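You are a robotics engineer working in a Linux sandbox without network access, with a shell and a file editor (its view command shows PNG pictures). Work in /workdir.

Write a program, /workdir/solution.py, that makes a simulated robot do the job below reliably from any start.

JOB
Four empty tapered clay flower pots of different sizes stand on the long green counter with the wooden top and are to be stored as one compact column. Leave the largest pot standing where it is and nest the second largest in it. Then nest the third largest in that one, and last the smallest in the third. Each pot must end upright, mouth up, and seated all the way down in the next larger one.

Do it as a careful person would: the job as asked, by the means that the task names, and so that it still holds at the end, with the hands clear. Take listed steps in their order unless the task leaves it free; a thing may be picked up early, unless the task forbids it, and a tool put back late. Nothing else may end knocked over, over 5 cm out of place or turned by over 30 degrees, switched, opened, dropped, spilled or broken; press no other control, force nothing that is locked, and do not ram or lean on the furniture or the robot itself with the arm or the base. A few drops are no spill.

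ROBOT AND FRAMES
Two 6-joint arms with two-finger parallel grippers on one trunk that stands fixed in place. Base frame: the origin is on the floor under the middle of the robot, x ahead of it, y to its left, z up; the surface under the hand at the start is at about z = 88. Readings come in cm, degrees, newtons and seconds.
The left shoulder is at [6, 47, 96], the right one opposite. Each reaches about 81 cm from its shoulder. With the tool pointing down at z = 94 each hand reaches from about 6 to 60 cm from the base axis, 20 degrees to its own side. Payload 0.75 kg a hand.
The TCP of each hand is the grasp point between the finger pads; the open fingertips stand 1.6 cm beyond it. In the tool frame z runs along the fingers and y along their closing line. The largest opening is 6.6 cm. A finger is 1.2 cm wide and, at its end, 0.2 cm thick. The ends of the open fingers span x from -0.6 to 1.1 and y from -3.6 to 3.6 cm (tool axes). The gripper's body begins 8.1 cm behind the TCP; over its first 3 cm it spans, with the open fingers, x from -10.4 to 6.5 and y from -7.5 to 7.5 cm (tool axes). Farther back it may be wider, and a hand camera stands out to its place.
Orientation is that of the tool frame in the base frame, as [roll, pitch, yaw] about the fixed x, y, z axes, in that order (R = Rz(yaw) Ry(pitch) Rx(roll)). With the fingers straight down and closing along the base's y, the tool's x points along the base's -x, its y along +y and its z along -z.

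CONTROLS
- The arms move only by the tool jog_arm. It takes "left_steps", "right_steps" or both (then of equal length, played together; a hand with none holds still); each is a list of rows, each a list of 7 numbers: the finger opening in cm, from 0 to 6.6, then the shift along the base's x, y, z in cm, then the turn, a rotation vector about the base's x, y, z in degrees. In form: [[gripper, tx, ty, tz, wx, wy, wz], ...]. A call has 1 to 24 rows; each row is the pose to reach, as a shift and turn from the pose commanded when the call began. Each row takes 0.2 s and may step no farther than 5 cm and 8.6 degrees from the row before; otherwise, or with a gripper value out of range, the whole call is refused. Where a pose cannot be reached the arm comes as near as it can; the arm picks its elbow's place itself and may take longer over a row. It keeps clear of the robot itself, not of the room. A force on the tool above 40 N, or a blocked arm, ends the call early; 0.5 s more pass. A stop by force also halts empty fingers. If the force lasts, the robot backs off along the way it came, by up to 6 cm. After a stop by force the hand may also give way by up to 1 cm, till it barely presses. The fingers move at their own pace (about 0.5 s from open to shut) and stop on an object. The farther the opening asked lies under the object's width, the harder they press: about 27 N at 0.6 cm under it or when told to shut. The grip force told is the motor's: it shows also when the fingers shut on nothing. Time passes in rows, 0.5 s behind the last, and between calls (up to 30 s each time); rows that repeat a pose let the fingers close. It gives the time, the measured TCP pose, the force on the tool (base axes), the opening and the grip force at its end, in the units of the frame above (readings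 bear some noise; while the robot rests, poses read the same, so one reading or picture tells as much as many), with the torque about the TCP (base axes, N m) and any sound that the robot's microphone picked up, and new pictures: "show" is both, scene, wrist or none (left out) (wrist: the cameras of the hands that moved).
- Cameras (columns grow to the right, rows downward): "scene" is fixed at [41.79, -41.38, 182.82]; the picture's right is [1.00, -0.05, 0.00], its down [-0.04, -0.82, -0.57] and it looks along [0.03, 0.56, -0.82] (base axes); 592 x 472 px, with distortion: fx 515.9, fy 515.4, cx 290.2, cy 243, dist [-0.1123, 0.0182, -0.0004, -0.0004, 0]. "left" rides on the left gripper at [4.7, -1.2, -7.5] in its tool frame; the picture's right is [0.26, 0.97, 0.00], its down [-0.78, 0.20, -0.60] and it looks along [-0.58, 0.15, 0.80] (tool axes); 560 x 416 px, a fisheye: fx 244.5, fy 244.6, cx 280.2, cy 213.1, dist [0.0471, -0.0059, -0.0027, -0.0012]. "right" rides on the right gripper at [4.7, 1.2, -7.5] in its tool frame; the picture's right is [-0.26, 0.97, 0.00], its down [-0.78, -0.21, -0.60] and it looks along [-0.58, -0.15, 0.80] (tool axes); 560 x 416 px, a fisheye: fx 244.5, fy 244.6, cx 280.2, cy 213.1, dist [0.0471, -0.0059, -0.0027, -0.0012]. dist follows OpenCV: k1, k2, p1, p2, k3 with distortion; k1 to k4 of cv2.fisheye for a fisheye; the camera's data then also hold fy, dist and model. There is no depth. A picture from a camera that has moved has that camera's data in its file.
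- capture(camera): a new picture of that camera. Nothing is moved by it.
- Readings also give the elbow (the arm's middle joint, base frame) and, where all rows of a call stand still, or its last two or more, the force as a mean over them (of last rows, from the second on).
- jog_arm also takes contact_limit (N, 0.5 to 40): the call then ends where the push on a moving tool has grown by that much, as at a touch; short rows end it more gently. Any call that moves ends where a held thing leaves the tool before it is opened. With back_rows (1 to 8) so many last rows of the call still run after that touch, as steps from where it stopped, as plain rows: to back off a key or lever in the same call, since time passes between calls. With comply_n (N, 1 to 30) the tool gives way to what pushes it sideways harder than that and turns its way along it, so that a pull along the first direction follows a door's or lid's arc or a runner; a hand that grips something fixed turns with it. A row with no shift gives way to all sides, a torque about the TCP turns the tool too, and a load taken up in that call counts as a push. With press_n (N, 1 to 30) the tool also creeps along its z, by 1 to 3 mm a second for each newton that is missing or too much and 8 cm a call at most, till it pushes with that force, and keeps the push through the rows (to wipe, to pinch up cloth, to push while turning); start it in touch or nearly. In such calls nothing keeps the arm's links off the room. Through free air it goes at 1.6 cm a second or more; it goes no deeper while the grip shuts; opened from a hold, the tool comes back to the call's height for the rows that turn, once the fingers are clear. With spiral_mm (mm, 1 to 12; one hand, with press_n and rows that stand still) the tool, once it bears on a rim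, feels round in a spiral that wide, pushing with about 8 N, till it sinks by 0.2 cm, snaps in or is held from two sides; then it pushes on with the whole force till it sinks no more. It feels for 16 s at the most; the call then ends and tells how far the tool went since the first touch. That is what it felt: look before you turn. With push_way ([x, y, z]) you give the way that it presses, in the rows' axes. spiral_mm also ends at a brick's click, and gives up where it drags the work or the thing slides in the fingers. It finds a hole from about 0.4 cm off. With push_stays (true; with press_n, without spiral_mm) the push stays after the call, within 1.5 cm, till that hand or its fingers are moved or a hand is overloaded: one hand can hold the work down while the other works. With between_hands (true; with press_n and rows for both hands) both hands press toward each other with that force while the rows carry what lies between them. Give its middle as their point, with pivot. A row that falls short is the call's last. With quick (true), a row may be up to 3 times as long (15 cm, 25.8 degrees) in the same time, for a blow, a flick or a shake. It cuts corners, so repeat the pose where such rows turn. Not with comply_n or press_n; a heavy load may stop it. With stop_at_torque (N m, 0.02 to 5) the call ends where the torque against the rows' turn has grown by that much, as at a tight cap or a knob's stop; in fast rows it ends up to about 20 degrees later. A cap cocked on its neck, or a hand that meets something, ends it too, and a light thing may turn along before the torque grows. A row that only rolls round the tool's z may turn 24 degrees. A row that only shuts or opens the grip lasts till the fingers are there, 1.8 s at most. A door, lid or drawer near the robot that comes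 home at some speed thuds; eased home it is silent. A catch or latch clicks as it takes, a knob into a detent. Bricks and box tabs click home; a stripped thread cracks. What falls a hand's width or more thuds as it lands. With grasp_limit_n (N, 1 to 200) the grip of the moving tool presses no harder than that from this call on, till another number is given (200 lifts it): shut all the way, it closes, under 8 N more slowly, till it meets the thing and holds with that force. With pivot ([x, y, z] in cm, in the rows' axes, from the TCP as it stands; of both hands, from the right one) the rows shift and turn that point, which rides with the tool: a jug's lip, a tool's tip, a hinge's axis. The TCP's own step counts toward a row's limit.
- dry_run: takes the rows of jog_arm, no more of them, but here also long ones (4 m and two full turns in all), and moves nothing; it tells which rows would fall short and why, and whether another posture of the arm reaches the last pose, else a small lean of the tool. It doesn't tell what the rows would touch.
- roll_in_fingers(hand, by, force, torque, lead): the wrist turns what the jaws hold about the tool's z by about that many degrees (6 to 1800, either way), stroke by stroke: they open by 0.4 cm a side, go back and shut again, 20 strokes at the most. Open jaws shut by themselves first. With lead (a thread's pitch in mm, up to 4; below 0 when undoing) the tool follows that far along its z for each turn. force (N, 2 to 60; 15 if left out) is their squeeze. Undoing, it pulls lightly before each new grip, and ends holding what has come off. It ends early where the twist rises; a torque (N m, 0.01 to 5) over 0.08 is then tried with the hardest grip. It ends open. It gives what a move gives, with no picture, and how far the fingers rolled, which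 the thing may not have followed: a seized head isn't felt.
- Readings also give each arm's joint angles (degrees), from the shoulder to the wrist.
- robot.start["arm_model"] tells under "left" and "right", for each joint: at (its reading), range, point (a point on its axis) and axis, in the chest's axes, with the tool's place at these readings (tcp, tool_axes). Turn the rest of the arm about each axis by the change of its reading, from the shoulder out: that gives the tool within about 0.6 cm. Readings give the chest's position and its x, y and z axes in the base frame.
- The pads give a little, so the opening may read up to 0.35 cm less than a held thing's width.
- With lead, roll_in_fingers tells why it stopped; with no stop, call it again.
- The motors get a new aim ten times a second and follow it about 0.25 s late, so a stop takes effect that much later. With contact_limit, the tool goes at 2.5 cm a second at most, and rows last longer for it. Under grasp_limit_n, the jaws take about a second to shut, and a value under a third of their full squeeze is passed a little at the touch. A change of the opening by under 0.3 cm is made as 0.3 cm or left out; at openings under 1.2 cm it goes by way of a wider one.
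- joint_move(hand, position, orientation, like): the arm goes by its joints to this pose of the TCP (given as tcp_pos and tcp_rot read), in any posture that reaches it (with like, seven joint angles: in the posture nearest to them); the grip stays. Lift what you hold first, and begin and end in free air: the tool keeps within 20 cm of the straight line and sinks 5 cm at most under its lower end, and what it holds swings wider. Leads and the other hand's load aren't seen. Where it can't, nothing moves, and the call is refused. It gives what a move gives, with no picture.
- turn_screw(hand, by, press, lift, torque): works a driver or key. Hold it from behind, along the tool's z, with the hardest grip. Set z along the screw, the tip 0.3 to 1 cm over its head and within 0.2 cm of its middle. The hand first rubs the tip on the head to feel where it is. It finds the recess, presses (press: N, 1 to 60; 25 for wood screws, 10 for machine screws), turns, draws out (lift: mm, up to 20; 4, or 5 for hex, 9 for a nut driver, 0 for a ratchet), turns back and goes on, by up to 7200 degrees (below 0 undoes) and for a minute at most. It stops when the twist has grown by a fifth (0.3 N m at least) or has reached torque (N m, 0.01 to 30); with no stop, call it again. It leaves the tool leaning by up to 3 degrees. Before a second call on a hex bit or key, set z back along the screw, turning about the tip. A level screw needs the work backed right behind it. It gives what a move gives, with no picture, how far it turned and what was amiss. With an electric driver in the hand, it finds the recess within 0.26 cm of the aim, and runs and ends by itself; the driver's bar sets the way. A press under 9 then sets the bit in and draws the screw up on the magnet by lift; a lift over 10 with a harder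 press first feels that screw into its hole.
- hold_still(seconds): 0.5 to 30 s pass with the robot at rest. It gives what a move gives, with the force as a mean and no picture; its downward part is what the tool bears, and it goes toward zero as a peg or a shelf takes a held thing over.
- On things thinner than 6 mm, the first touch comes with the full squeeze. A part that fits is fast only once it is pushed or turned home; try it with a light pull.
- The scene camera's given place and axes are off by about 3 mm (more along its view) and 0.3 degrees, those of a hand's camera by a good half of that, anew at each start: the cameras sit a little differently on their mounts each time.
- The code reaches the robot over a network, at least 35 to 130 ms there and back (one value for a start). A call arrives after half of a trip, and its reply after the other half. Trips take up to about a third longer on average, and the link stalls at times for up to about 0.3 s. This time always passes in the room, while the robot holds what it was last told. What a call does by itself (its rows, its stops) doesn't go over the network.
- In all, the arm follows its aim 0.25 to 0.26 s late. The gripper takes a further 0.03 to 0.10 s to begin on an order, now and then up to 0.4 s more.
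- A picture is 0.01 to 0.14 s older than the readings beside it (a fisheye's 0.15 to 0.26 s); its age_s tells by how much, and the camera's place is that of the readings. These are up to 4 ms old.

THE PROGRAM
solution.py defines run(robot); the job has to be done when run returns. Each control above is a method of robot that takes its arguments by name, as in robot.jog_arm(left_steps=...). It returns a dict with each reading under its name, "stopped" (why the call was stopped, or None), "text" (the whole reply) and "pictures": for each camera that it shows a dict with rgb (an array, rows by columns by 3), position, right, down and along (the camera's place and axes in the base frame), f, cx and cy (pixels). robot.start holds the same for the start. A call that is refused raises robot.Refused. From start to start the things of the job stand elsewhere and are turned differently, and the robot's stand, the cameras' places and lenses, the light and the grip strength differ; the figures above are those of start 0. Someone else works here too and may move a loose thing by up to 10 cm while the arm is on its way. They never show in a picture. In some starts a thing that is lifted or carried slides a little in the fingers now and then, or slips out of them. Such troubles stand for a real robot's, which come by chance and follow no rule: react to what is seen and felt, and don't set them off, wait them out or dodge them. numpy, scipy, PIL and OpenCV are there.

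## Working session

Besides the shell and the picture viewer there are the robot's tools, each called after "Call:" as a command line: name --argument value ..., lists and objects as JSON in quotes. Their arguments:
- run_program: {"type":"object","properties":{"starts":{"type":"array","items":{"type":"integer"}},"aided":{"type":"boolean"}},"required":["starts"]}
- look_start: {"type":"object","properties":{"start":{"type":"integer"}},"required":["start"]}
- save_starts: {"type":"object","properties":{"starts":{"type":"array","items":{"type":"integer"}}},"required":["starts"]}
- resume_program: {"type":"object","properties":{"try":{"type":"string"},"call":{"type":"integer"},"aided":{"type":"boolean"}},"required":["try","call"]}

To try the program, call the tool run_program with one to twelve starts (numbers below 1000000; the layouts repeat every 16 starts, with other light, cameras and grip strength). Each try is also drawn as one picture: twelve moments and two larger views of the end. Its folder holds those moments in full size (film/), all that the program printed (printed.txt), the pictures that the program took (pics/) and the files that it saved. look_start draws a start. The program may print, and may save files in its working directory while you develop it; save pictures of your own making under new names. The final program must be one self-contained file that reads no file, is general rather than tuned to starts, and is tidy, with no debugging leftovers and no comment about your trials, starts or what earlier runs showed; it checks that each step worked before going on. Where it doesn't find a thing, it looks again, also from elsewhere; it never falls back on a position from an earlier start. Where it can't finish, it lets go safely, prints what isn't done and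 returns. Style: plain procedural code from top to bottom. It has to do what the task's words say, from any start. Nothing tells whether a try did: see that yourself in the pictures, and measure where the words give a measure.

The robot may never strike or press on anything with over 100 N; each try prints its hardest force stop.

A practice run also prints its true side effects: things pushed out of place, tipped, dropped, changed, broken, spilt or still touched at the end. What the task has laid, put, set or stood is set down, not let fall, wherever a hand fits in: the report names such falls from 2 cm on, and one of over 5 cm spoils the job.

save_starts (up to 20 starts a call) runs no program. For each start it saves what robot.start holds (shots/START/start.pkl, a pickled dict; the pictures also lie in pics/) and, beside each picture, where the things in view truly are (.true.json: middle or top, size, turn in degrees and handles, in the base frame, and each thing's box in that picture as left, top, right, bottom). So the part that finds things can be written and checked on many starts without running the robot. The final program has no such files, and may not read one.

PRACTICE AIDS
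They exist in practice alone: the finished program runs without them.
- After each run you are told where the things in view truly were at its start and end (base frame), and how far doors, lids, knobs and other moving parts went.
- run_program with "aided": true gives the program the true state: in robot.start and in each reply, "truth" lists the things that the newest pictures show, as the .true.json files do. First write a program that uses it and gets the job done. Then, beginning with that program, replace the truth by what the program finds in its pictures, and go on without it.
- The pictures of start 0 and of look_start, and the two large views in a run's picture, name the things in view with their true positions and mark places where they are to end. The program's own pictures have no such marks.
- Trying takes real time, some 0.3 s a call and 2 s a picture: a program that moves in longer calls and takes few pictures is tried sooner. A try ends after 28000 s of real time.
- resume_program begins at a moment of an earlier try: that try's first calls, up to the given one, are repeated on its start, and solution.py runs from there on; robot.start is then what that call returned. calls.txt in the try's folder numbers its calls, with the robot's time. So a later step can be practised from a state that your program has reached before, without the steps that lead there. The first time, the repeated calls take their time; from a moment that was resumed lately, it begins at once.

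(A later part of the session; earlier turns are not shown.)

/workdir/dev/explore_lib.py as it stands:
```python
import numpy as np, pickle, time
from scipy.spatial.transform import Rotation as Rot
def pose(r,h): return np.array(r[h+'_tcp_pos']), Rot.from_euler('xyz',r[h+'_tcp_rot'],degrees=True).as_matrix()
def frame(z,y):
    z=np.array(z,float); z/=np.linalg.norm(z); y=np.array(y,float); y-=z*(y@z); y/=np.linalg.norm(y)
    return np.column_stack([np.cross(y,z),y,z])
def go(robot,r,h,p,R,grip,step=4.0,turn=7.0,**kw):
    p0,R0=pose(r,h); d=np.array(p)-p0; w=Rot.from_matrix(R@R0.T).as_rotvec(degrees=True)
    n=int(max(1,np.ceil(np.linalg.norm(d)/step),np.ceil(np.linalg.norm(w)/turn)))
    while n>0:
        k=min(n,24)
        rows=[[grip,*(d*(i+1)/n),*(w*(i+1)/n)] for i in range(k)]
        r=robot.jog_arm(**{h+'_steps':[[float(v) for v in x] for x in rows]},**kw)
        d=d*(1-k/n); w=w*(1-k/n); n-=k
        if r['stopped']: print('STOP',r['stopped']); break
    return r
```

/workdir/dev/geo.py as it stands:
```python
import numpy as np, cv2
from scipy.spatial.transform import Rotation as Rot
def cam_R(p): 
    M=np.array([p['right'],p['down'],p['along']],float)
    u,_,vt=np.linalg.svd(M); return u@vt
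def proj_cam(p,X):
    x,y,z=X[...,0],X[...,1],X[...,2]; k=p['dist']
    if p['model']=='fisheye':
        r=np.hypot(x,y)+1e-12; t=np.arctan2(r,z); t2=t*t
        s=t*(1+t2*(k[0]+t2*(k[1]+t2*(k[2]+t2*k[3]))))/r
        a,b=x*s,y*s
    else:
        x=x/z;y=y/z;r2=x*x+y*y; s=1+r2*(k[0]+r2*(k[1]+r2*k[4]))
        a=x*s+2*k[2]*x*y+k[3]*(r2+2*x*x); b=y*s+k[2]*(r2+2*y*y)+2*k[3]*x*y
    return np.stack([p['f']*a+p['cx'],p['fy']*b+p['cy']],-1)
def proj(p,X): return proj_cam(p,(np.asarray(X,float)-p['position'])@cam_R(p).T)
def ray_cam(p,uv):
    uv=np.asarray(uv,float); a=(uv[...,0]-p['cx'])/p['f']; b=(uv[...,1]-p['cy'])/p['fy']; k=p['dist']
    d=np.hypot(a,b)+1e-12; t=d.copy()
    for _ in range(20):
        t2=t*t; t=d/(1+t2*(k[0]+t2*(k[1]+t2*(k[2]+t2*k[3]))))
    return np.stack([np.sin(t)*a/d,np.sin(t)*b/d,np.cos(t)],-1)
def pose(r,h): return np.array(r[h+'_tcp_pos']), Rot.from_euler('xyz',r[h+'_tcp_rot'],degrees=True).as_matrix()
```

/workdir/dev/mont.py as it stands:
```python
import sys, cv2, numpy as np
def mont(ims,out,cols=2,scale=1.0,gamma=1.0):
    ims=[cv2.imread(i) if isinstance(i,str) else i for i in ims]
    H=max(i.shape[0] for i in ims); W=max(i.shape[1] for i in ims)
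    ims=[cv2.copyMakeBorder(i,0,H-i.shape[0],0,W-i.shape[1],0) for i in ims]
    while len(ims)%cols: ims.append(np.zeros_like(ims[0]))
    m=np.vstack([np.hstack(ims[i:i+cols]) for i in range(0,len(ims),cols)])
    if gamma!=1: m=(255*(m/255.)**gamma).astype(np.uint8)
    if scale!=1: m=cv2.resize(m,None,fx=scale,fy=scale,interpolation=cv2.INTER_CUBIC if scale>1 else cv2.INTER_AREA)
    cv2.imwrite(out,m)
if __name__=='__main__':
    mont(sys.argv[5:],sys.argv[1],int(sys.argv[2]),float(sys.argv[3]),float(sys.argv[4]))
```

View /workdir/tmp/a.png

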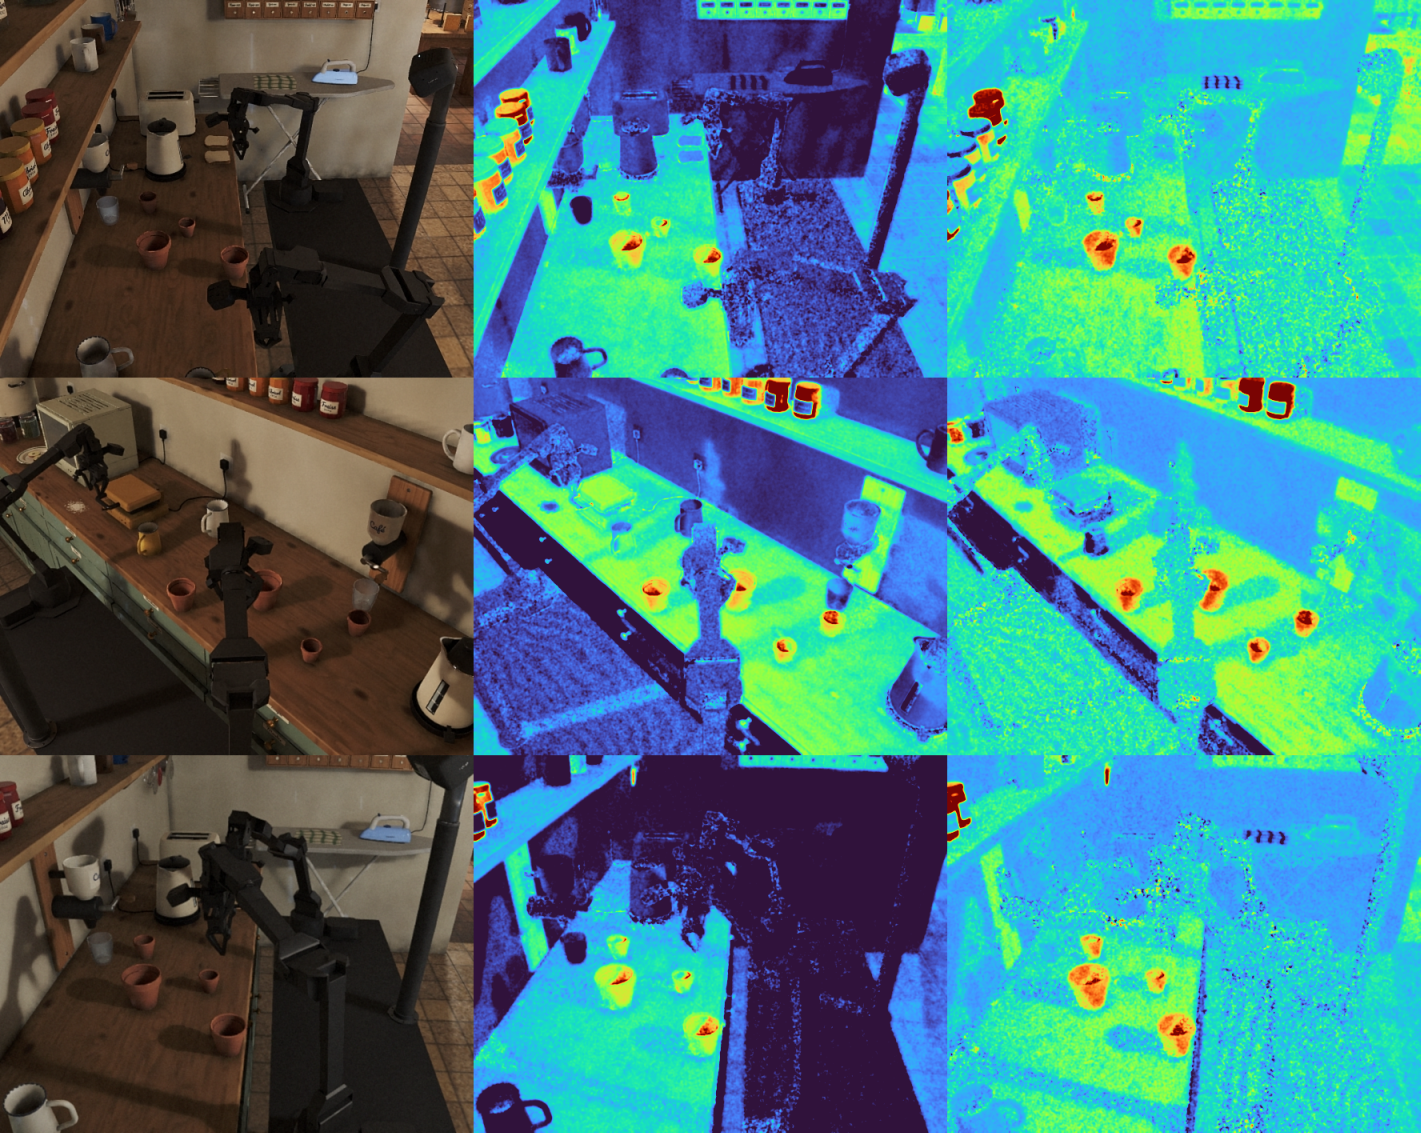

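View /workdir/tmp/b.png

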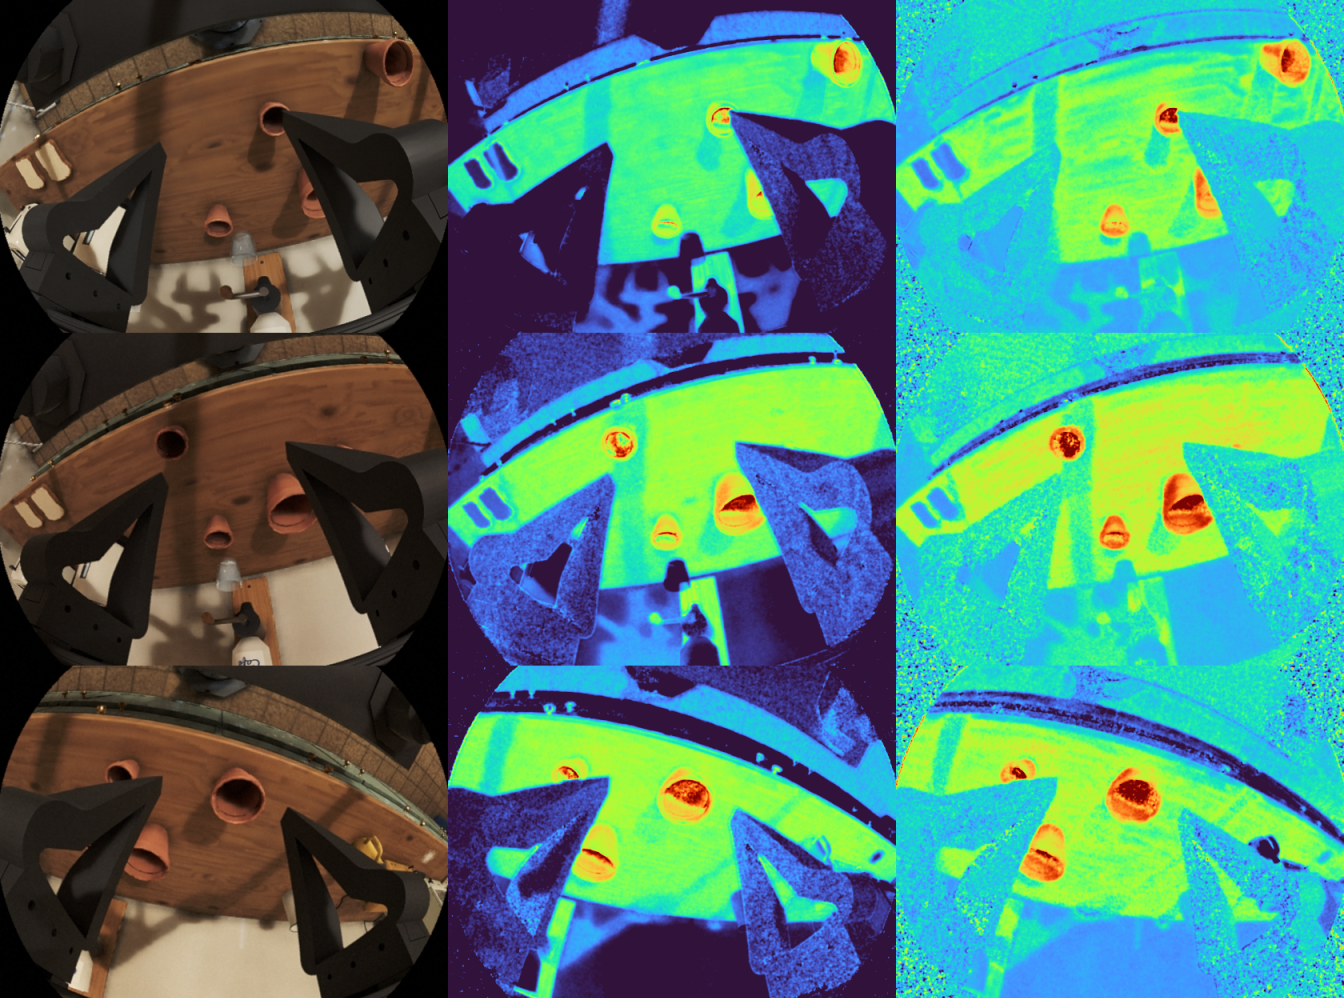

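```bash
cd /workdir/dev; cat > prof.py <<'EOF'
import pickle, cv2, numpy as np
from geo import *
from mont import mont
from scipy.optimize import minimize, least_squares
from scipy.ndimage import map_coordinates
L=pickle.load(open('../runs/003_start0/log.pkl','rb'))
V=[(p,r) for tt,cc,p,r in L if tt.startswith('pot')]
def curves(c,a,P):
    """c,a in camera frame. P: R,t,hc,rc,rb,r0,H"""
    R,t,hc,rc,rb,r0,H=P
    e=-c; h=e@a; e1=e-h*a; rho=np.linalg.norm(e1); e1/=rho; e2=np.cross(a,e1)
    def pt(r,z,f): 
        r,z,f=np.broadcast_arrays(r,z,f); return c+z[:,None]*a+r[:,None]*(np.cos(f)[:,None]*e1+np.sin(f)[:,None]*e2)
    fs=lambda r1,z1,r2,z2: np.arccos(np.clip((r1+(r2-r1)*(h-z1)/(z2-z1))/rho,-1,1))
    fc=fs(R,0,rc,-hc); fb=fs(rb,-hc,r0,-H); s=np.linspace(0,1,12); u=np.linspace(-1,1,30)
    out={'rimfar':pt(R,0.,np.pi+u*(np.pi-fc)),'inner':pt(R-t,0.,u*1.2)}
    if fc>.3:
        out['c1']=pt(R+(rc-R)*s[::3],-hc*s[::3],fc); out['c2']=pt(R+(rc-R)*s[::3],-hc*s[::3],-fc); out['clow']=pt(rc,-hc,u*fc)
    if fb>.5:
        ss=.25+.75*s
        out['b1']=pt(rb+(r0-rb)*ss,-hc-(H-hc)*ss,fb); out['b2']=pt(rb+(r0-rb)*ss,-hc-(H-hc)*ss,-fb); out['base']=pt(r0,-H,u[::2]*fb)
    return out
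def feats(rgb,s):
    l=np.log(cv2.GaussianBlur(rgb.astype(np.float32),(0,0),s)+6)
    return l[...,0]-1.8*l[...,1]+.8*l[...,2], l.mean(-1)
P=np.array([4.5,.45,1.6,4.3,4.1,2.9,8.1])
if __name__=='__main__':
    poses=[]
    for p,r in V:
        Rc=cam_R(p); poses.append(np.r_[Rc@(np.array([38.8,6.1,96.1])-p['position']),Rc@[0,0,1]])
    poses0=[x.copy() for x in poses]
    def upd(x,d):
        a=x[3:]; b1=np.cross(a,[1,0,0]); b1/=np.linalg.norm(b1); b2=np.cross(a,b1); a=a+b1*d[3]*.1+b2*d[4]*.1
        return np.r_[x[:3]+d[:3],a/np.linalg.norm(a)]
    def score(i,x,P,G):
        tot=0
        for k,X in curves(x[:3],x[3:],P).items():
            uv=proj_cam(V[i][0],X); tg=np.gradient(uv,axis=0); n=np.stack([tg[:,1],-tg[:,0]],1); n/=np.linalg.norm(n,axis=1)[:,None]+1e-9
            g=[map_coordinates(m,uv.T[::-1],order=1) for m in G]
            gr=abs(g[0]*n[:,0]+g[1]*n[:,1]); gl=abs(g[2]*n[:,0]+g[3]*n[:,1])
            tot+=np.tanh((gr*(k not in('inner',))*3+gl)/G[4][0,0]).sum()
        return -tot
    for s in (6,3,1.5,0.8):
        Gs=[]
        for p,r in V:
            a,b=feats(p['rgb'],s); Gs.append([np.gradient(a,axis=1),np.gradient(a,axis=0),np.gradient(b,axis=1),np.gradient(b,axis=0),np.full((2,2),.2/s)])
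        for rep in range(1 if s>2 else 4):
            for i in range(5):
                o=minimize(lambda d:score(i,upd(poses[i],d),P,Gs[i]),np.zeros(5),method='Nelder-Mead',options=dict(initial_simplex=np.vstack([np.zeros(5),np.eye(5)*.08*s]),maxfev=400))
                poses[i]=upd(poses[i],o.x)
            if s<2:
                o=minimize(lambda d:sum(score(i,poses[i],P+np.r_[0,d,0],Gs[i]) for i in range(4)),np.zeros(5),method='Nelder-Mead',options=dict(initial_simplex=np.vstack([np.zeros(5),np.eye(5)*.1]),maxfev=200))
                P=P+np.r_[0,o.x,0]; print(s,P.round(2),o.fun)
    outs=[]
    for (p,r),x,x0 in zip(V,poses,poses0):
        Rc=cam_R(p); print('err pos',(Rc.T@(x-x0)[:3]).round(2),'axis',np.degrees(Rc.T@x[3:])[:2].round(1))
        im=cv2.resize(p['rgb'][:,:,::-1],None,fx=2.5,fy=2.5,interpolation=cv2.INTER_CUBIC)
        for k,X in curves(x[:3],x[3:],P).items():
            for q in (proj_cam(p,X)+.5)*2.5-.5: cv2.circle(im,tuple(np.round(q).astype(int)),1,(0,255,0),-1)
        outs.append(im[0:560,440:1000])
    mont(outs[:4],'../tmp/a.png',2,1,.7)
    pickle.dump((poses,P),open('../tmp/prof.pkl','wb'))
EOF
time python3 prof.py
```

```text
1.5 [4.5  0.53 1.56 4.42 4.12 2.85 8.1 ] -440.0164538685293
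1.5 [4.5  0.53 1.56 4.43 4.13 2.85 8.1 ] -442.5488854257561
1.5 [4.5  0.53 1.56 4.43 4.13 2.85 8.1 ] -442.5716704836889
1.5 [4.5  0.53 1.56 4.43 4.13 2.85 8.1 ] -442.5718987505379
0.8 [4.5  0.54 1.55 4.45 4.12 2.84 8.1 ] -379.87748098376346
0.8 [4.5  0.54 1.55 4.45 4.12 2.84 8.1 ] -380.4096930518679
0.8 [4.5  0.54 1.55 4.45 4.12 2.84 8.1 ] -380.42610841411465
0.8 [4.5  0.54 1.55 4.45 4.12 2.84 8.1 ] -380.4427825068194
err pos [ 0.72  0.05 -0.93] axis [ 6.7 -5. ]
err pos [ 0.38  0.12 -0.51] axis [ 1.  -0.8]
err pos [ 0.44  0.   -0.43] axis [ 1.1 -0.4]
err pos [ 0.47  0.05 -0.37] axis [ 1.2 -0.5]
err pos [ 0.46 -0.07 -0.25] axis [ 1.5 -0.4]
real	0m16.893s
user	0m16.286s
sys	0m0.367s
```

View /workdir/tmp/a.png

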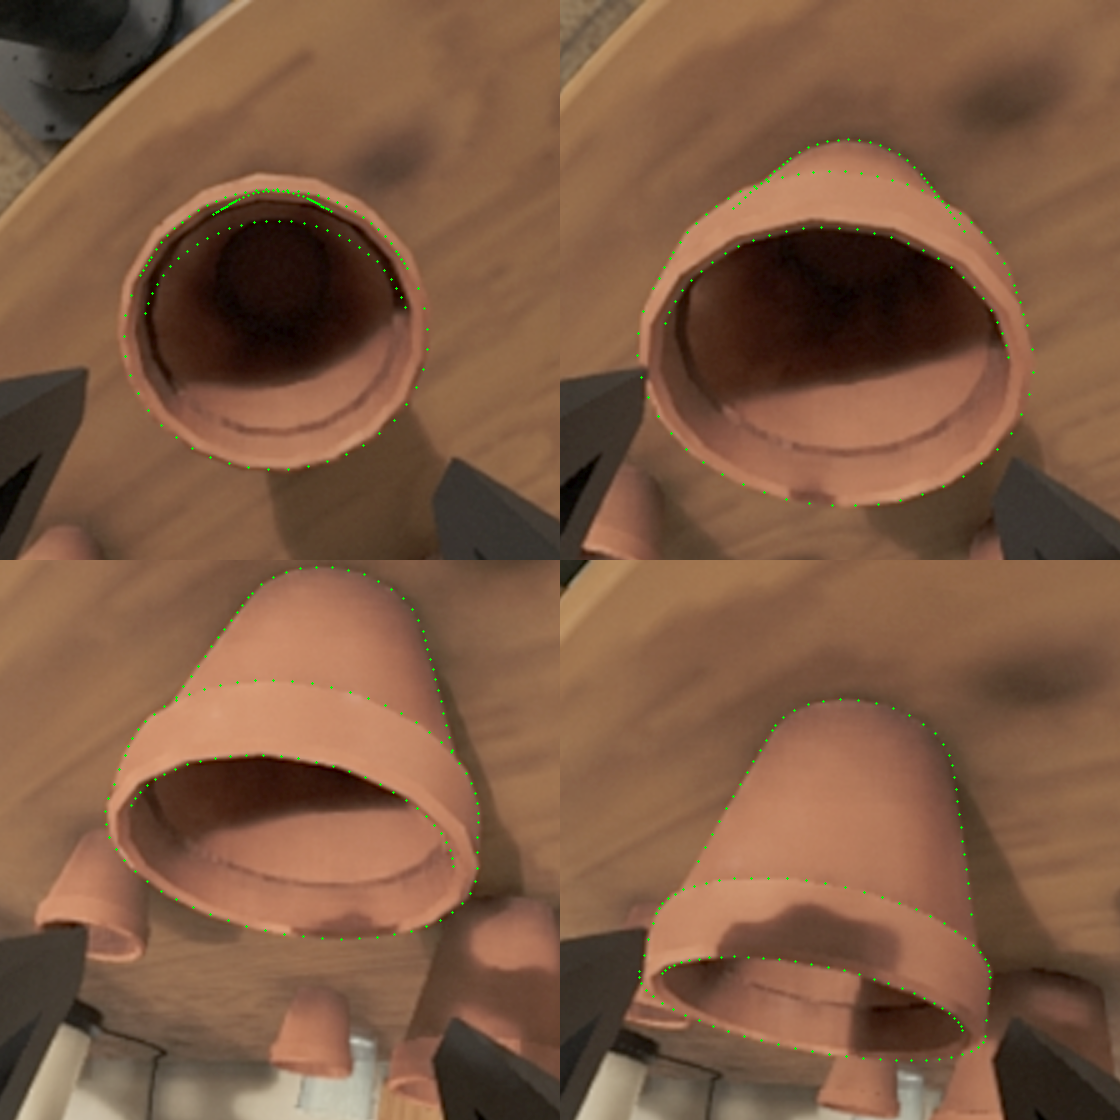

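```bash
cd /workdir; cat dev/explore_lib.py > solution.py; cat >> solution.py <<'EOF'
SH={'left':np.array([6,47,96.]),'right':np.array([6,-47,96.])}
UP=np.array([0,0,1.])
def run(robot):
    r=robot.start
    log=[]
    def tr(x,D):
        for t in x['truth']:
            if t['name']=='clay pot' and 'centre' in t and abs(t['size'][0]-D)<.3: return t
    def snap(tag,cams,h,D):
        for c in cams:
            x=robot.capture(camera=c)
            log.append((tag,c,x['pictures'][c],{k:v for k,v in r.items() if k!='pictures'},x['truth']))
        say(tag,h,D,x)
    def say(tag,h,D,x=None):
        t=tr(x or r,D) or {}; b=tr(x or r,11) or {}
        print(tag, r[h+'_tcp_pos'],r[h+'_tcp_rot'],'F',r[h+'_contact_force'],'op',r[h+'_opening'],r[h+'_grip_force'],'|',t.get('centre'),t.get('tilt'),t.get('foot_top_z'),'|',b.get('centre'),b.get('tilt'),r['stopped'] or '')
    def gp(h,c,D,th,side,depth):
        u=c-SH[h]; u[2]=0; u/=np.linalg.norm(u); v=np.cross(UP,u); t=np.radians(th)
        R=frame(u*np.sin(t)-UP*np.cos(t),v)
        tip=c+side*v*(D/2-.3)-UP*depth+u*depth*.5*np.tan(t)
        return tip-R@[.4,0,1.6],R
    P={D:np.array(tr(r,D)['centre'])+UP*.45*D for D in (11,9,7,6)}
    for D,h,th in ((9,'left',25),(7,'right',25),(6,'right',25)):
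        p,R=gp(h,P[D],D,th,1,1.3)
        r=go(robot,r,h,p+UP*7,R,3.0)
        r=go(robot,r,h,p+UP*3,R,3.0)
        r=go(robot,r,h,p+UP*3,R,3.0)
        snap('pre',[h],h,D)
        r=go(robot,r,h,p,R,3.0,step=1)
        say('down',h,D)
        r=go(robot,r,h,p,R,3.0,step=1)
        snap('at',[h],h,D)
        r=robot.jog_arm(**{h+'_steps':[[0,0,0,0,0,0,0]]*3})
        snap('shut',[h],h,D)
        r=go(robot,r,h,p+UP*3,R,0,step=1)
        snap('lift',[h,'scene'],h,D)
        top=P[11].copy(); top[2]=97.9+.9*D+1
        p2,R2=gp(h,top,D,th,1,1.3)
        r=go(robot,r,h,[p[0],p[1],p2[2]],R,0,step=2)
        r=go(robot,r,h,p2,R2,0,step=2)
        r=go(robot,r,h,p2,R2,0,step=2)
        snap('over',[h,'scene'],h,D)
        for k in range(16):
            e=P[11]-np.array(tr(r,D)['centre']); e[2]=-1 if k else 0
            r=robot.jog_arm(**{h+'_steps':[[0,*map(float,e/2),0,0,0],[0,*map(float,e),0,0,0]]})
            say('lower',h,D)
            if k%3==0: snap('low',[h],h,D)
            if tr(r,D)['foot_top_z'][0]<89.2+(9-D)*.3 or r[h+'_tcp_pos'][2]<96.5 or r['stopped'] or k>13: break
        snap('end',[h,'scene'],h,D)
        r=robot.jog_arm(**{h+'_steps':[[1.3,0,0,0,0,0,0]]*3})
        say('open',h,D)
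        p3,R3=pose(r,h)
        r=go(robot,r,h,p3+UP*7,R3,1.3,step=1)
        snap('up',[h],h,D)
        r=go(robot,r,h,[30,30 if h=='left' else -25,110],R3,3)
    pickle.dump(log,open('log.pkl','wb'))
EOF
```

```text
(no output)
```

Call:
run_program --starts '[8]' --aided true

```text
start 8: the program ran to its end; ended at 92 s after 121 calls; force stops 1, the hardest at 42 N; side effects: clay pot tipped; picture: runs/004_start8/film.png
truly, at the start (base frame, cm): clay pot middle [32.8, 4.8, 92.0], turned -7.0 degrees; clay pot top [46.6, -5.0, 88.5], turned 82.0 degrees; clay pot middle [50.2, -28.8, 91.1], turned 179.0 degrees; clay pot top [32.8, 4.8, 88.5], turned -7.0 degrees; clay pot middle [36.1, -31.2, 90.7], turned -96.0 degrees; clay pot top [50.2, -28.8, 88.5], turned 179.0 degrees; batter jug middle [36.9, 39.8, 93.0], turned 30.0 degrees; waffle iron lid middle [47.8, 67.0, 98.0], turned to -0.0 degrees (shut 0.0, open 105.0); waffle iron middle [49.5, 67.0, 92.7], turned -90.0 degrees; coffee mill crank middle [65.6, -33.8, 109.5], turned to 0.0 degrees (shut 0.0, open 360.0); clay pot middle [46.6, -5.0, 92.9], turned 82.0 degrees; cream jug middle [62.6, 32.6, 94.0], turned 10.0 degrees
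truly, at the end (base frame, cm): clay pot middle [36.1, 15.8, 92.1], turned 28.0 degrees; clay pot middle [46.3, -5.0, 91.6], turned -166.0 degrees; clay pot top [36.1, 15.8, 95.6], turned 28.0 degrees; clay pot middle [46.3, -5.0, 93.1], turned -76.0 degrees; batter jug middle [36.9, 39.8, 93.0], turned 30.0 degrees; clay pot middle [46.0, -5.0, 92.9], turned 72.0 degrees; coffee mill crank middle [65.6, -33.8, 109.5], turned to 0.0 degrees (shut 0.0, open 360.0); cream jug middle [62.6, 32.6, 94.0], turned 10.0 degrees; Bouchons drawer middle [49.2, 25.0, 75.6], slid to 0.0 (shut 0.0, open 40.9); Bougies drawer middle [49.2, -35.0, 75.6], slid to 0.0 (shut 0.0, open 40.9)
truly, parts that move: waffle iron lid turns from 0 (shut) to 105 (open) degrees: -0 at the start, -0 to -0 on the way, -0 at the end; coffee mill crank turns from 0 (shut) to 360 (open) degrees: 0 at the start, 0 to 0 on the way, 0 at the end; Bouchons drawer slides from 0 (shut) to 409 (open) mm: 0 at the start, 0 to 0 on the way, 0 at the end; Serviettes drawer slides from 0 (shut) to 409 (open) mm: 0 at the start, 0 to 0 on the way, 0 at the end; Bougies drawer slides from 0 (shut) to 409 (open) mm: 0 at the start, 0 to 0 on the way, 0 at the end; Moules drawer slides from 0 (shut) to 409 (open) mm: 0 at the start, 0 to 0 on the way, 0 at the end
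9 | [46.5, -5.1, 95.7] 2 [92.8, 98.5] | [46.2, -5.0, 92.9] 0 
lower [44.74, -3.32, 98.34] [180.0, 24.7, -133.5] F [8.9, 9.1, 6.0] op 0.65 33.0 | [46.7, -4.9, 95.5] 2 [92.6, 98.3] | [46.2, -5.0, 92.9] 0 
low [44.74, -3.32, 98.34] [180.0, 24.7, -133.5] F [8.9, 9.1, 6.0] op 0.65 33.0 | [46.7, -4.9, 95.5] 2 [92.6, 98.3] | [46.2, -5.0, 92.9] 0 
lower [44.57, -3.41, 97.2] [180.0, 24.5, -133.4] F [9.9, 10.6, 4.9] op 0.65 32.8 | [46.5, -5.0, 94.3] 2 [91.4, 97.2] | [46.2, -5.0, 92.9] 0 
lower [44.65, -3.36, 96.62] [-180.0, 25.1, -133.4] F [8.7, 10.2, 6.7] op 0.65 32.8 | [46.6, -5.0, 93.7] 2 [90.9, 96.6] | [46.2, -5.0, 93.0] 0 
lower [44.69, -3.3, 96.52] [179.7, 25.9, -133.8] F [8.7, 10.2, 16.0] op 0.65 32.2 | [46.7, -4.9, 93.6] 3 [90.8, 96.5] | [46.2, -4.9, 93.0] 0 
low [44.69, -3.3, 96.52] [179.7, 25.9, -133.8] F [8.7, 10.2, 16.0] op 0.65 32.2 | [46.7, -4.9, 93.6] 3 [90.8, 96.5] | [46.2, -4.9, 93.0] 0 
lower [44.64, -3.28, 96.54] [179.5, 26.9, -134.0] F [7.0, 9.4, 20.5] op 0.65 33.0 | [46.6, -4.9, 93.6] 3 [90.8, 96.5] | [46.2, -4.9, 93.0] 1 
lower [44.61, -3.29, 96.55] [179.3, 28.1, -134.1] F [5.9, 8.0, 24.5] op 0.65 32.6 | [46.6, -4.9, 93.7] 4 [90.8, 96.6] | [46.2, -4.9, 93.0] 1 
lower [44.61, -3.15, 96.57] [179.0, 29.2, -134.4] F [5.2, 9.3, 32.4] op 0.65 33.4 | [46.6, -4.8, 93.7] 4 [90.8, 96.6] | [46.2, -4.8, 93.0] 1 
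low [44.61, -3.15, 96.57] [179.0, 29.2, -134.4] F [5.2, 9.3, 32.4] op 0.65 33.4 | [46.6, -4.8, 93.7] 4 [90.8, 96.6] | [46.2, -4.8, 93.0] 1 
lower [44.62, -2.96, 96.57] [178.7, 30.2, -134.6] F [3.1, 6.7, 37.9] op 0.65 32.9 | [46.7, -4.7, 93.7] 4 [90.8, 96.7] | [46.2, -4.7, 93.1] 2 
lower [44.6, -2.95, 96.59] [178.4, 30.7, -134.8] F [-7.0, -7.8, -5.4] op 0.65 32.9 | [46.7, -4.6, 93.8] 4 [90.8, 96.7] | [46.3, -4.7, 93.1] 2 stopped in row 2 (right hand): the force on the tool passed its limit at 42 N (the readings are from after the stop); the commanded pose is now the measured one
end [44.6, -2.95, 96.59] [178.4, 30.7, -134.8] F [-7.0, -7.8, -5.4] op 0.65 32.9 | [46.7, -4.7, 93.8] 4 [90.8, 96.7] | [46.2, -4.7, 93.1] 2 stopped in row 2 (right hand): the force on the tool passed its limit at 42 N (the readings are from after the stop); the commanded pose is now the measured one
open [44.71, -3.03, 96.63] [178.6, 30.7, -134.8] F [9.2, 8.3, 4.1] op 1.26 0.1 | [46.2, -5.0, 93.1] 1 [90.4, 95.9] | [46.0, -5.0, 93.0] 1 
up [44.86, -2.91, 101.98] [178.7, 29.1, -134.9] F [-3.1, -4.2, -9.8] op 1.26 0.1 | [46.3, -5.0, 93.1] 0 [90.3, 95.8] | [46.0, -5.0, 92.9] 0
```

```bash
cd /workdir; grep -v '^low ' runs/004_start8/printed.txt | cut -c1-230 | awk 'NR<=16 || (NR>=27 && NR<=58)'
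```

```text
pre [36.19, 6.84, 98.97] [-180.0, 25.1, 122.2] F [2.8, -5.9, 6.3] op 2.99 0.1 | [32.8, 4.8, 92.0] 0 [88.0, 96.1] | [46.6, -5.0, 92.9] 0 
down [36.36, 7.19, 96.65] [-180.0, 25.4, 122.1] F [2.6, -2.7, 6.9] op 2.99 0.2 | [32.8, 4.8, 92.0] 0 [88.0, 96.1] | [46.6, -5.0, 92.9] 0 
at [36.4, 7.25, 96.1] [-179.9, 24.8, 122.6] F [-5.7, 7.3, 0.4] op 2.99 0.0 | [32.8, 4.8, 92.0] 0 [88.0, 96.1] | [46.6, -5.0, 92.9] 0 
shut [36.38, 7.25, 96.06] [179.9, 24.7, 122.5] F [-5.9, 6.4, 1.2] op 1.04 32.7 | [33.3, 5.0, 92.2] 2 [87.8, 96.5] | [46.6, -5.0, 92.9] 0 
lift [36.35, 7.33, 97.63] [179.9, 22.7, 122.3] F [-5.0, 5.7, -9.8] op 1.01 33.2 | [33.2, 5.2, 93.7] 3 [89.4, 98.0] | [46.6, -5.0, 92.9] 0 
over [45.55, 0.25, 108.78] [179.9, 26.9, 125.9] F [-10.7, 11.0, -6.8] op 1.01 32.8 | [42.6, -2.2, 104.7] 2 [100.4, 109.0] | [46.6, -5.0, 92.9] 0 
lower [45.65, 0.27, 108.65] [179.9, 26.9, 126.0] F [1.0, -2.0, 1.3] op 1.01 33.1 | [42.7, -2.2, 104.6] 2 [100.3, 108.9] | [46.6, -5.0, 92.9] 0 
lower [45.7, 0.25, 108.61] [180.0, 26.9, 126.3] F [-9.3, 10.1, -6.6] op 1.01 33.2 | [42.8, -2.3, 104.5] 2 [100.3, 108.8] | [46.6, -5.0, 92.9] 0 
lower [45.73, 0.22, 108.56] [180.0, 26.9, 126.3] F [-6.9, 6.2, -2.9] op 1.01 33.4 | [42.8, -2.3, 104.5] 2 [100.3, 108.8] | [46.6, -5.0, 92.9] 0 
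lower [45.84, 0.14, 108.43] [179.9, 27.0, 126.3] F [-7.7, 7.6, -4.9] op 1.01 33.0 | [42.9, -2.3, 104.4] 2 [100.1, 108.6] | [46.6, -5.0, 92.9] 0 
lower [45.85, 0.15, 108.37] [179.9, 27.0, 126.3] F [-7.2, 8.0, -3.8] op 1.01 32.6 | [42.9, -2.4, 104.3] 2 [100.0, 108.6] | [46.6, -5.0, 92.9] 0 
lower [45.95, 0.13, 108.29] [179.9, 26.9, 126.4] F [-6.7, 7.2, -2.2] op 1.01 33.4 | [43.0, -2.3, 104.2] 2 [99.9, 108.5] | [46.6, -5.0, 92.9] 0 
lower [45.98, 0.13, 108.19] [-180.0, 26.9, 126.4] F [-5.5, 5.9, -2.5] op 1.01 33.0 | [43.1, -2.4, 104.1] 2 [99.9, 108.4] | [46.6, -5.0, 92.9] 0 
lower [46.12, 0.11, 107.94] [-180.0, 26.8, 126.5] F [-4.9, 3.7, -1.5] op 1.01 33.3 | [43.2, -2.4, 103.9] 2 [99.6, 108.1] | [46.6, -5.0, 92.9] 0 
lower [46.14, 0.11, 107.9] [-180.0, 26.8, 126.5] F [-4.1, 3.3, 0.2] op 1.01 32.7 | [43.2, -2.4, 103.8] 2 [99.6, 108.1] | [46.6, -5.0, 92.9] 0 
lower [46.22, 0.13, 107.86] [180.0, 26.7, 126.5] F [-3.7, 3.0, 0.4] op 1.01 33.0 | [43.3, -2.3, 103.8] 2 [99.5, 108.0] | [46.6, -5.0, 92.9] 0 
at [48.94, -25.8, 94.61] [-180.0, 24.9, -157.5] F [2.6, 1.9, 5.3] op 2.99 0.0 | [50.2, -28.8, 91.1] 0 [88.0, 94.3] | [46.6, -5.0, 92.9] 0 
shut [48.99, -25.83, 94.62] [180.0, 25.1, -157.3] F [1.5, 1.7, 8.6] op 0.65 32.9 | [50.1, -28.6, 91.1] 0 [88.0, 94.3] | [46.6, -5.0, 92.9] 0 
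lift [48.72, -25.88, 95.67] [179.9, 22.5, -157.8] F [-3.8, -2.8, -9.6] op 0.58 33.1 | [49.6, -28.3, 91.8] 8 [88.0, 95.6] | [46.6, -5.0, 92.9] 0 
over [44.47, -2.62, 105.58] [-180.0, 25.2, -134.2] F [-17.7, -21.6, -13.1] op 0.58 33.3 | [46.2, -4.1, 101.5] 8 [97.8, 105.3] | [46.6, -5.0, 92.9] 0 
lower [44.75, -3.14, 104.95] [-179.9, 24.1, -133.8] F [12.5, 15.9, 8.9] op 0.58 32.9 | [46.5, -4.6, 101.0] 8 [97.2, 104.7] | [46.6, -5.0, 92.9] 0 
lower [44.88, -3.46, 102.85] [-179.9, 23.1, -133.8] F [19.8, 25.1, 7.1] op 0.58 32.9 | [46.6, -5.0, 98.8] 8 [95.0, 102.6] | [46.6, -5.0, 92.9] 0 
lower [44.81, -3.59, 101.85] [-179.9, 23.1, -133.7] F [19.8, 23.4, 5.6] op 0.58 32.9 | [46.5, -5.2, 97.9] 8 [94.1, 101.7] | [46.6, -5.0, 92.9] 0 
lower [44.91, -3.42, 101.43] [-179.9, 23.7, -133.7] F [15.5, 18.4, 4.9] op 0.58 33.0 | [46.6, -5.0, 97.4] 8 [93.6, 101.2] | [46.6, -5.0, 92.9] 0 
lower [44.9, -3.51, 100.32] [-179.9, 23.6, -133.7] F [16.4, 18.7, 4.7] op 0.58 33.6 | [46.6, -5.1, 96.3] 8 [92.5, 100.1] | [46.6, -5.0, 92.9] 0 
lower [44.96, -3.46, 99.65] [-179.9, 23.9, -133.7] F [13.9, 16.6, 4.8] op 0.58 33.1 | [46.7, -5.0, 95.6] 8 [91.9, 99.4] | [46.6, -5.0, 92.9] 0 
lower [44.87, -3.54, 98.47] [-180.0, 23.7, -133.9] F [15.3, 16.5, 4.0] op 0.58 33.3 | [46.6, -5.1, 94.4] 8 [90.6, 98.3] | [46.6, -5.0, 92.9] 0 
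lower [44.77, -3.52, 97.63] [179.9, 23.9, -133.9] F [14.5, 14.6, 4.4] op 0.58 32.7 | [46.6, -5.1, 93.6] 8 [89.8, 97.4] | [46.6, -5.0, 92.9] 0 
lower [44.77, -3.5, 96.97] [179.9, 24.3, -133.9] F [11.9, 12.7, 4.5] op 0.58 33.5 | [46.6, -5.1, 92.9] 8 [89.1, 96.8] | [46.6, -5.0, 92.9] 0 
end [44.77, -3.5, 96.97] [179.9, 24.3, -133.9] F [11.9, 12.7, 4.5] op 0.58 33.5 | [46.6, -5.1, 92.9] 8 [89.1, 96.7] | [46.6, -5.0, 92.9] 0 
open [44.9, -3.55, 96.95] [180.0, 24.3, -134.0] F [-1.8, -3.2, -1.8] op 1.3 0.1 | [46.2, -4.8, 91.6] 0 [88.5, 94.8] | [46.2, -5.0, 92.9] 0 
up [44.96, -3.44, 103.58] [-179.9, 24.3, -133.9] F [-8.7, -10.9, -10.7] op 1.3 0.0 | [46.2, -4.8, 91.6] 0 [88.5, 94.8] | [46.2, -5.0, 92.9] 0 
pre [34.95, -29.0, 96.55] [-179.9, 24.9, -152.8] F [-0.4, -1.0, 3.5] op 2.99 0.0 | [36.1, -31.2, 90.7] 0 [88.0, 93.4] | [46.2, -5.0, 92.9] 0 
down [34.92, -28.74, 93.88] [179.5, 25.0, -152.3] F [2.8, 0.7, 7.0] op 2.99 0.0 | [36.1, -31.2, 90.7] 0 [88.0, 93.4] | [46.2, -5.0, 92.9] 0 
at [34.87, -28.72, 93.65] [-179.9, 24.9, -152.1] F [2.7, -0.4, 6.5] op 2.99 0.0 | [36.1, -31.2, 90.7] 0 [88.0, 93.4] | [46.2, -5.0, 92.9] 0 
shut [34.86, -28.74, 93.6] [-179.9, 25.0, -152.2] F [4.1, 2.2, 10.2] op 0.68 33.3 | [36.0, -31.0, 90.8] 4 [87.8, 93.8] | [46.2, -5.0, 92.9] 0 
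lift [34.39, -29.04, 95.26] [-179.5, 23.1, -152.3] F [0.6, -0.8, -11.4] op 0.68 33.0 | [35.4, -31.3, 92.5] 4 [89.6, 95.4] | [46.2, -5.0, 92.9] 0 
over [44.55, -3.08, 104.62] [179.9, 25.0, -133.8] F [-16.9, -21.5, -11.3] op 0.68 32.8 | [46.4, -4.6, 101.7] 3 [98.8, 104.6] | [46.2, -5.0, 92.9] 0 
lower [44.68, -3.18, 104.49] [-179.9, 24.9, -133.4] F [7.9, 10.5, 8.3] op 0.68 33.0 | [46.5, -4.7, 101.6] 3 [98.7, 104.5] | [46.2, -5.0, 92.9] 0 
lower [44.76, -3.36, 102.82] [-179.9, 24.2, -133.4] F [12.5, 15.1, 6.7] op 0.65 33.1 | [46.6, -4.9, 99.9] 3 [97.0, 102.8] | [46.2, -5.0, 92.9] 0 
lower [44.91, -3.47, 101.8] [-179.9, 24.2, -133.4] F [11.9, 16.0, 7.2] op 0.65 32.9 | [46.8, -5.0, 98.9] 3 [96.1, 101.8] | [46.2, -5.0, 92.9] 0 
lower [44.78, -3.63, 100.29] [-179.8, 23.6, -133.3] F [15.6, 17.1, 4.7] op 0.65 33.1 | [46.6, -5.2, 97.4] 3 [94.5, 100.3] | [46.2, -5.0, 92.9] 0 
lower [44.75, -3.59, 99.36] [-179.9, 23.8, -133.4] F [15.1, 15.6, 5.1] op 0.65 33.2 | [46.6, -5.2, 96.5] 3 [93.6, 99.3] | [46.2, -5.0, 92.9] 0 
lower [44.65, -3.52, 98.53] [-180.0, 23.9, -133.4] F [13.6, 14.3, 5.1] op 0.65 32.9 | [46.5, -5.1, 95.7] 2 [92.8, 98.5] | [46.2, -5.0, 92.9] 0 
lower [44.74, -3.32, 98.34] [180.0, 24.7, -133.5] F [8.9, 9.1, 6.0] op 0.65 33.0 | [46.7, -4.9, 95.5] 2 [92.6, 98.3] | [46.2, -5.0, 92.9] 0 
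lower [44.57, -3.41, 97.2] [180.0, 24.5, -133.4] F [9.9, 10.6, 4.9] op 0.65 32.8 | [46.5, -5.0, 94.3] 2 [91.4, 97.2] | [46.2, -5.0, 92.9] 0 
lower [44.65, -3.36, 96.62] [-180.0, 25.1, -133.4] F [8.7, 10.2, 6.7] op 0.65 32.8 | [46.6, -5.0, 93.7] 2 [90.9, 96.6] | [46.2, -5.0, 93.0] 0 
lower [44.69, -3.3, 96.52] [179.7, 25.9, -133.8] F [8.7, 10.2, 16.0] op 0.65 32.2 | [46.7, -4.9, 93.6] 3 [90.8, 96.5] | [46.2, -4.9, 93.0] 0 
```

View /workdir/runs/004_start8/film.png

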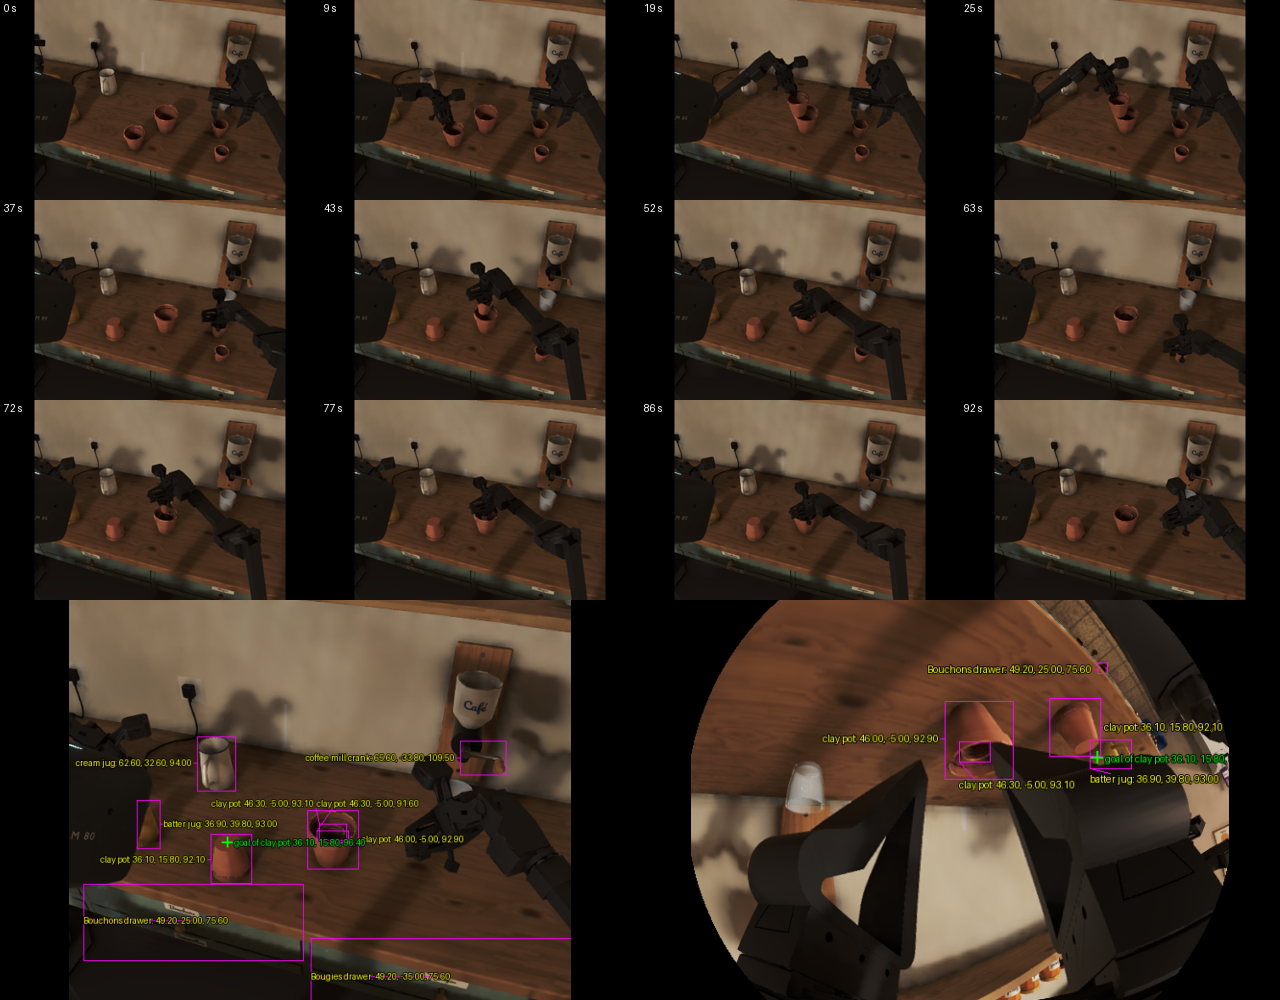

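```bash
cd /workdir/dev; python3 -c "
import pickle, cv2, numpy as np
from mont import mont
L=pickle.load(open('../runs/004_start8/log.pkl','rb'))
W=[(t,c,p) for t,c,p,_,_ in L if c!='scene']
print([(i,t) for i,(t,c,p) in enumerate(W)])
idx=[1,3,4,13,16,17,19,21,25,27,28,-1]
mont([W[i][2]['rgb'][:330,60:500,::-1] for i in idx],'../tmp/a.png',3,1.1,0.65)
"
```

```text
[(0, 'pre'), (1, 'at'), (2, 'shut'), (3, 'lift'), (4, 'over'), (5, 'low'), (6, 'low'), (7, 'low'), (8, 'low'), (9, 'low'), (10, 'end'), (11, 'up'), (12, 'pre'), (13, 'at'), (14, 'shut'), (15, 'lift'), (16, 'over'), (17, 'low'), (18, 'low'), (19, 'low'), (20, 'end'), (21, 'up'), (22, 'pre'), (23, 'at'), (24, 'shut'), (25, 'lift'), (26, 'over'), (27, 'low'), (28, 'low'), (29, 'low'), (30, 'low'), (31, 'low'), (32, 'end'), (33, 'up')]
```

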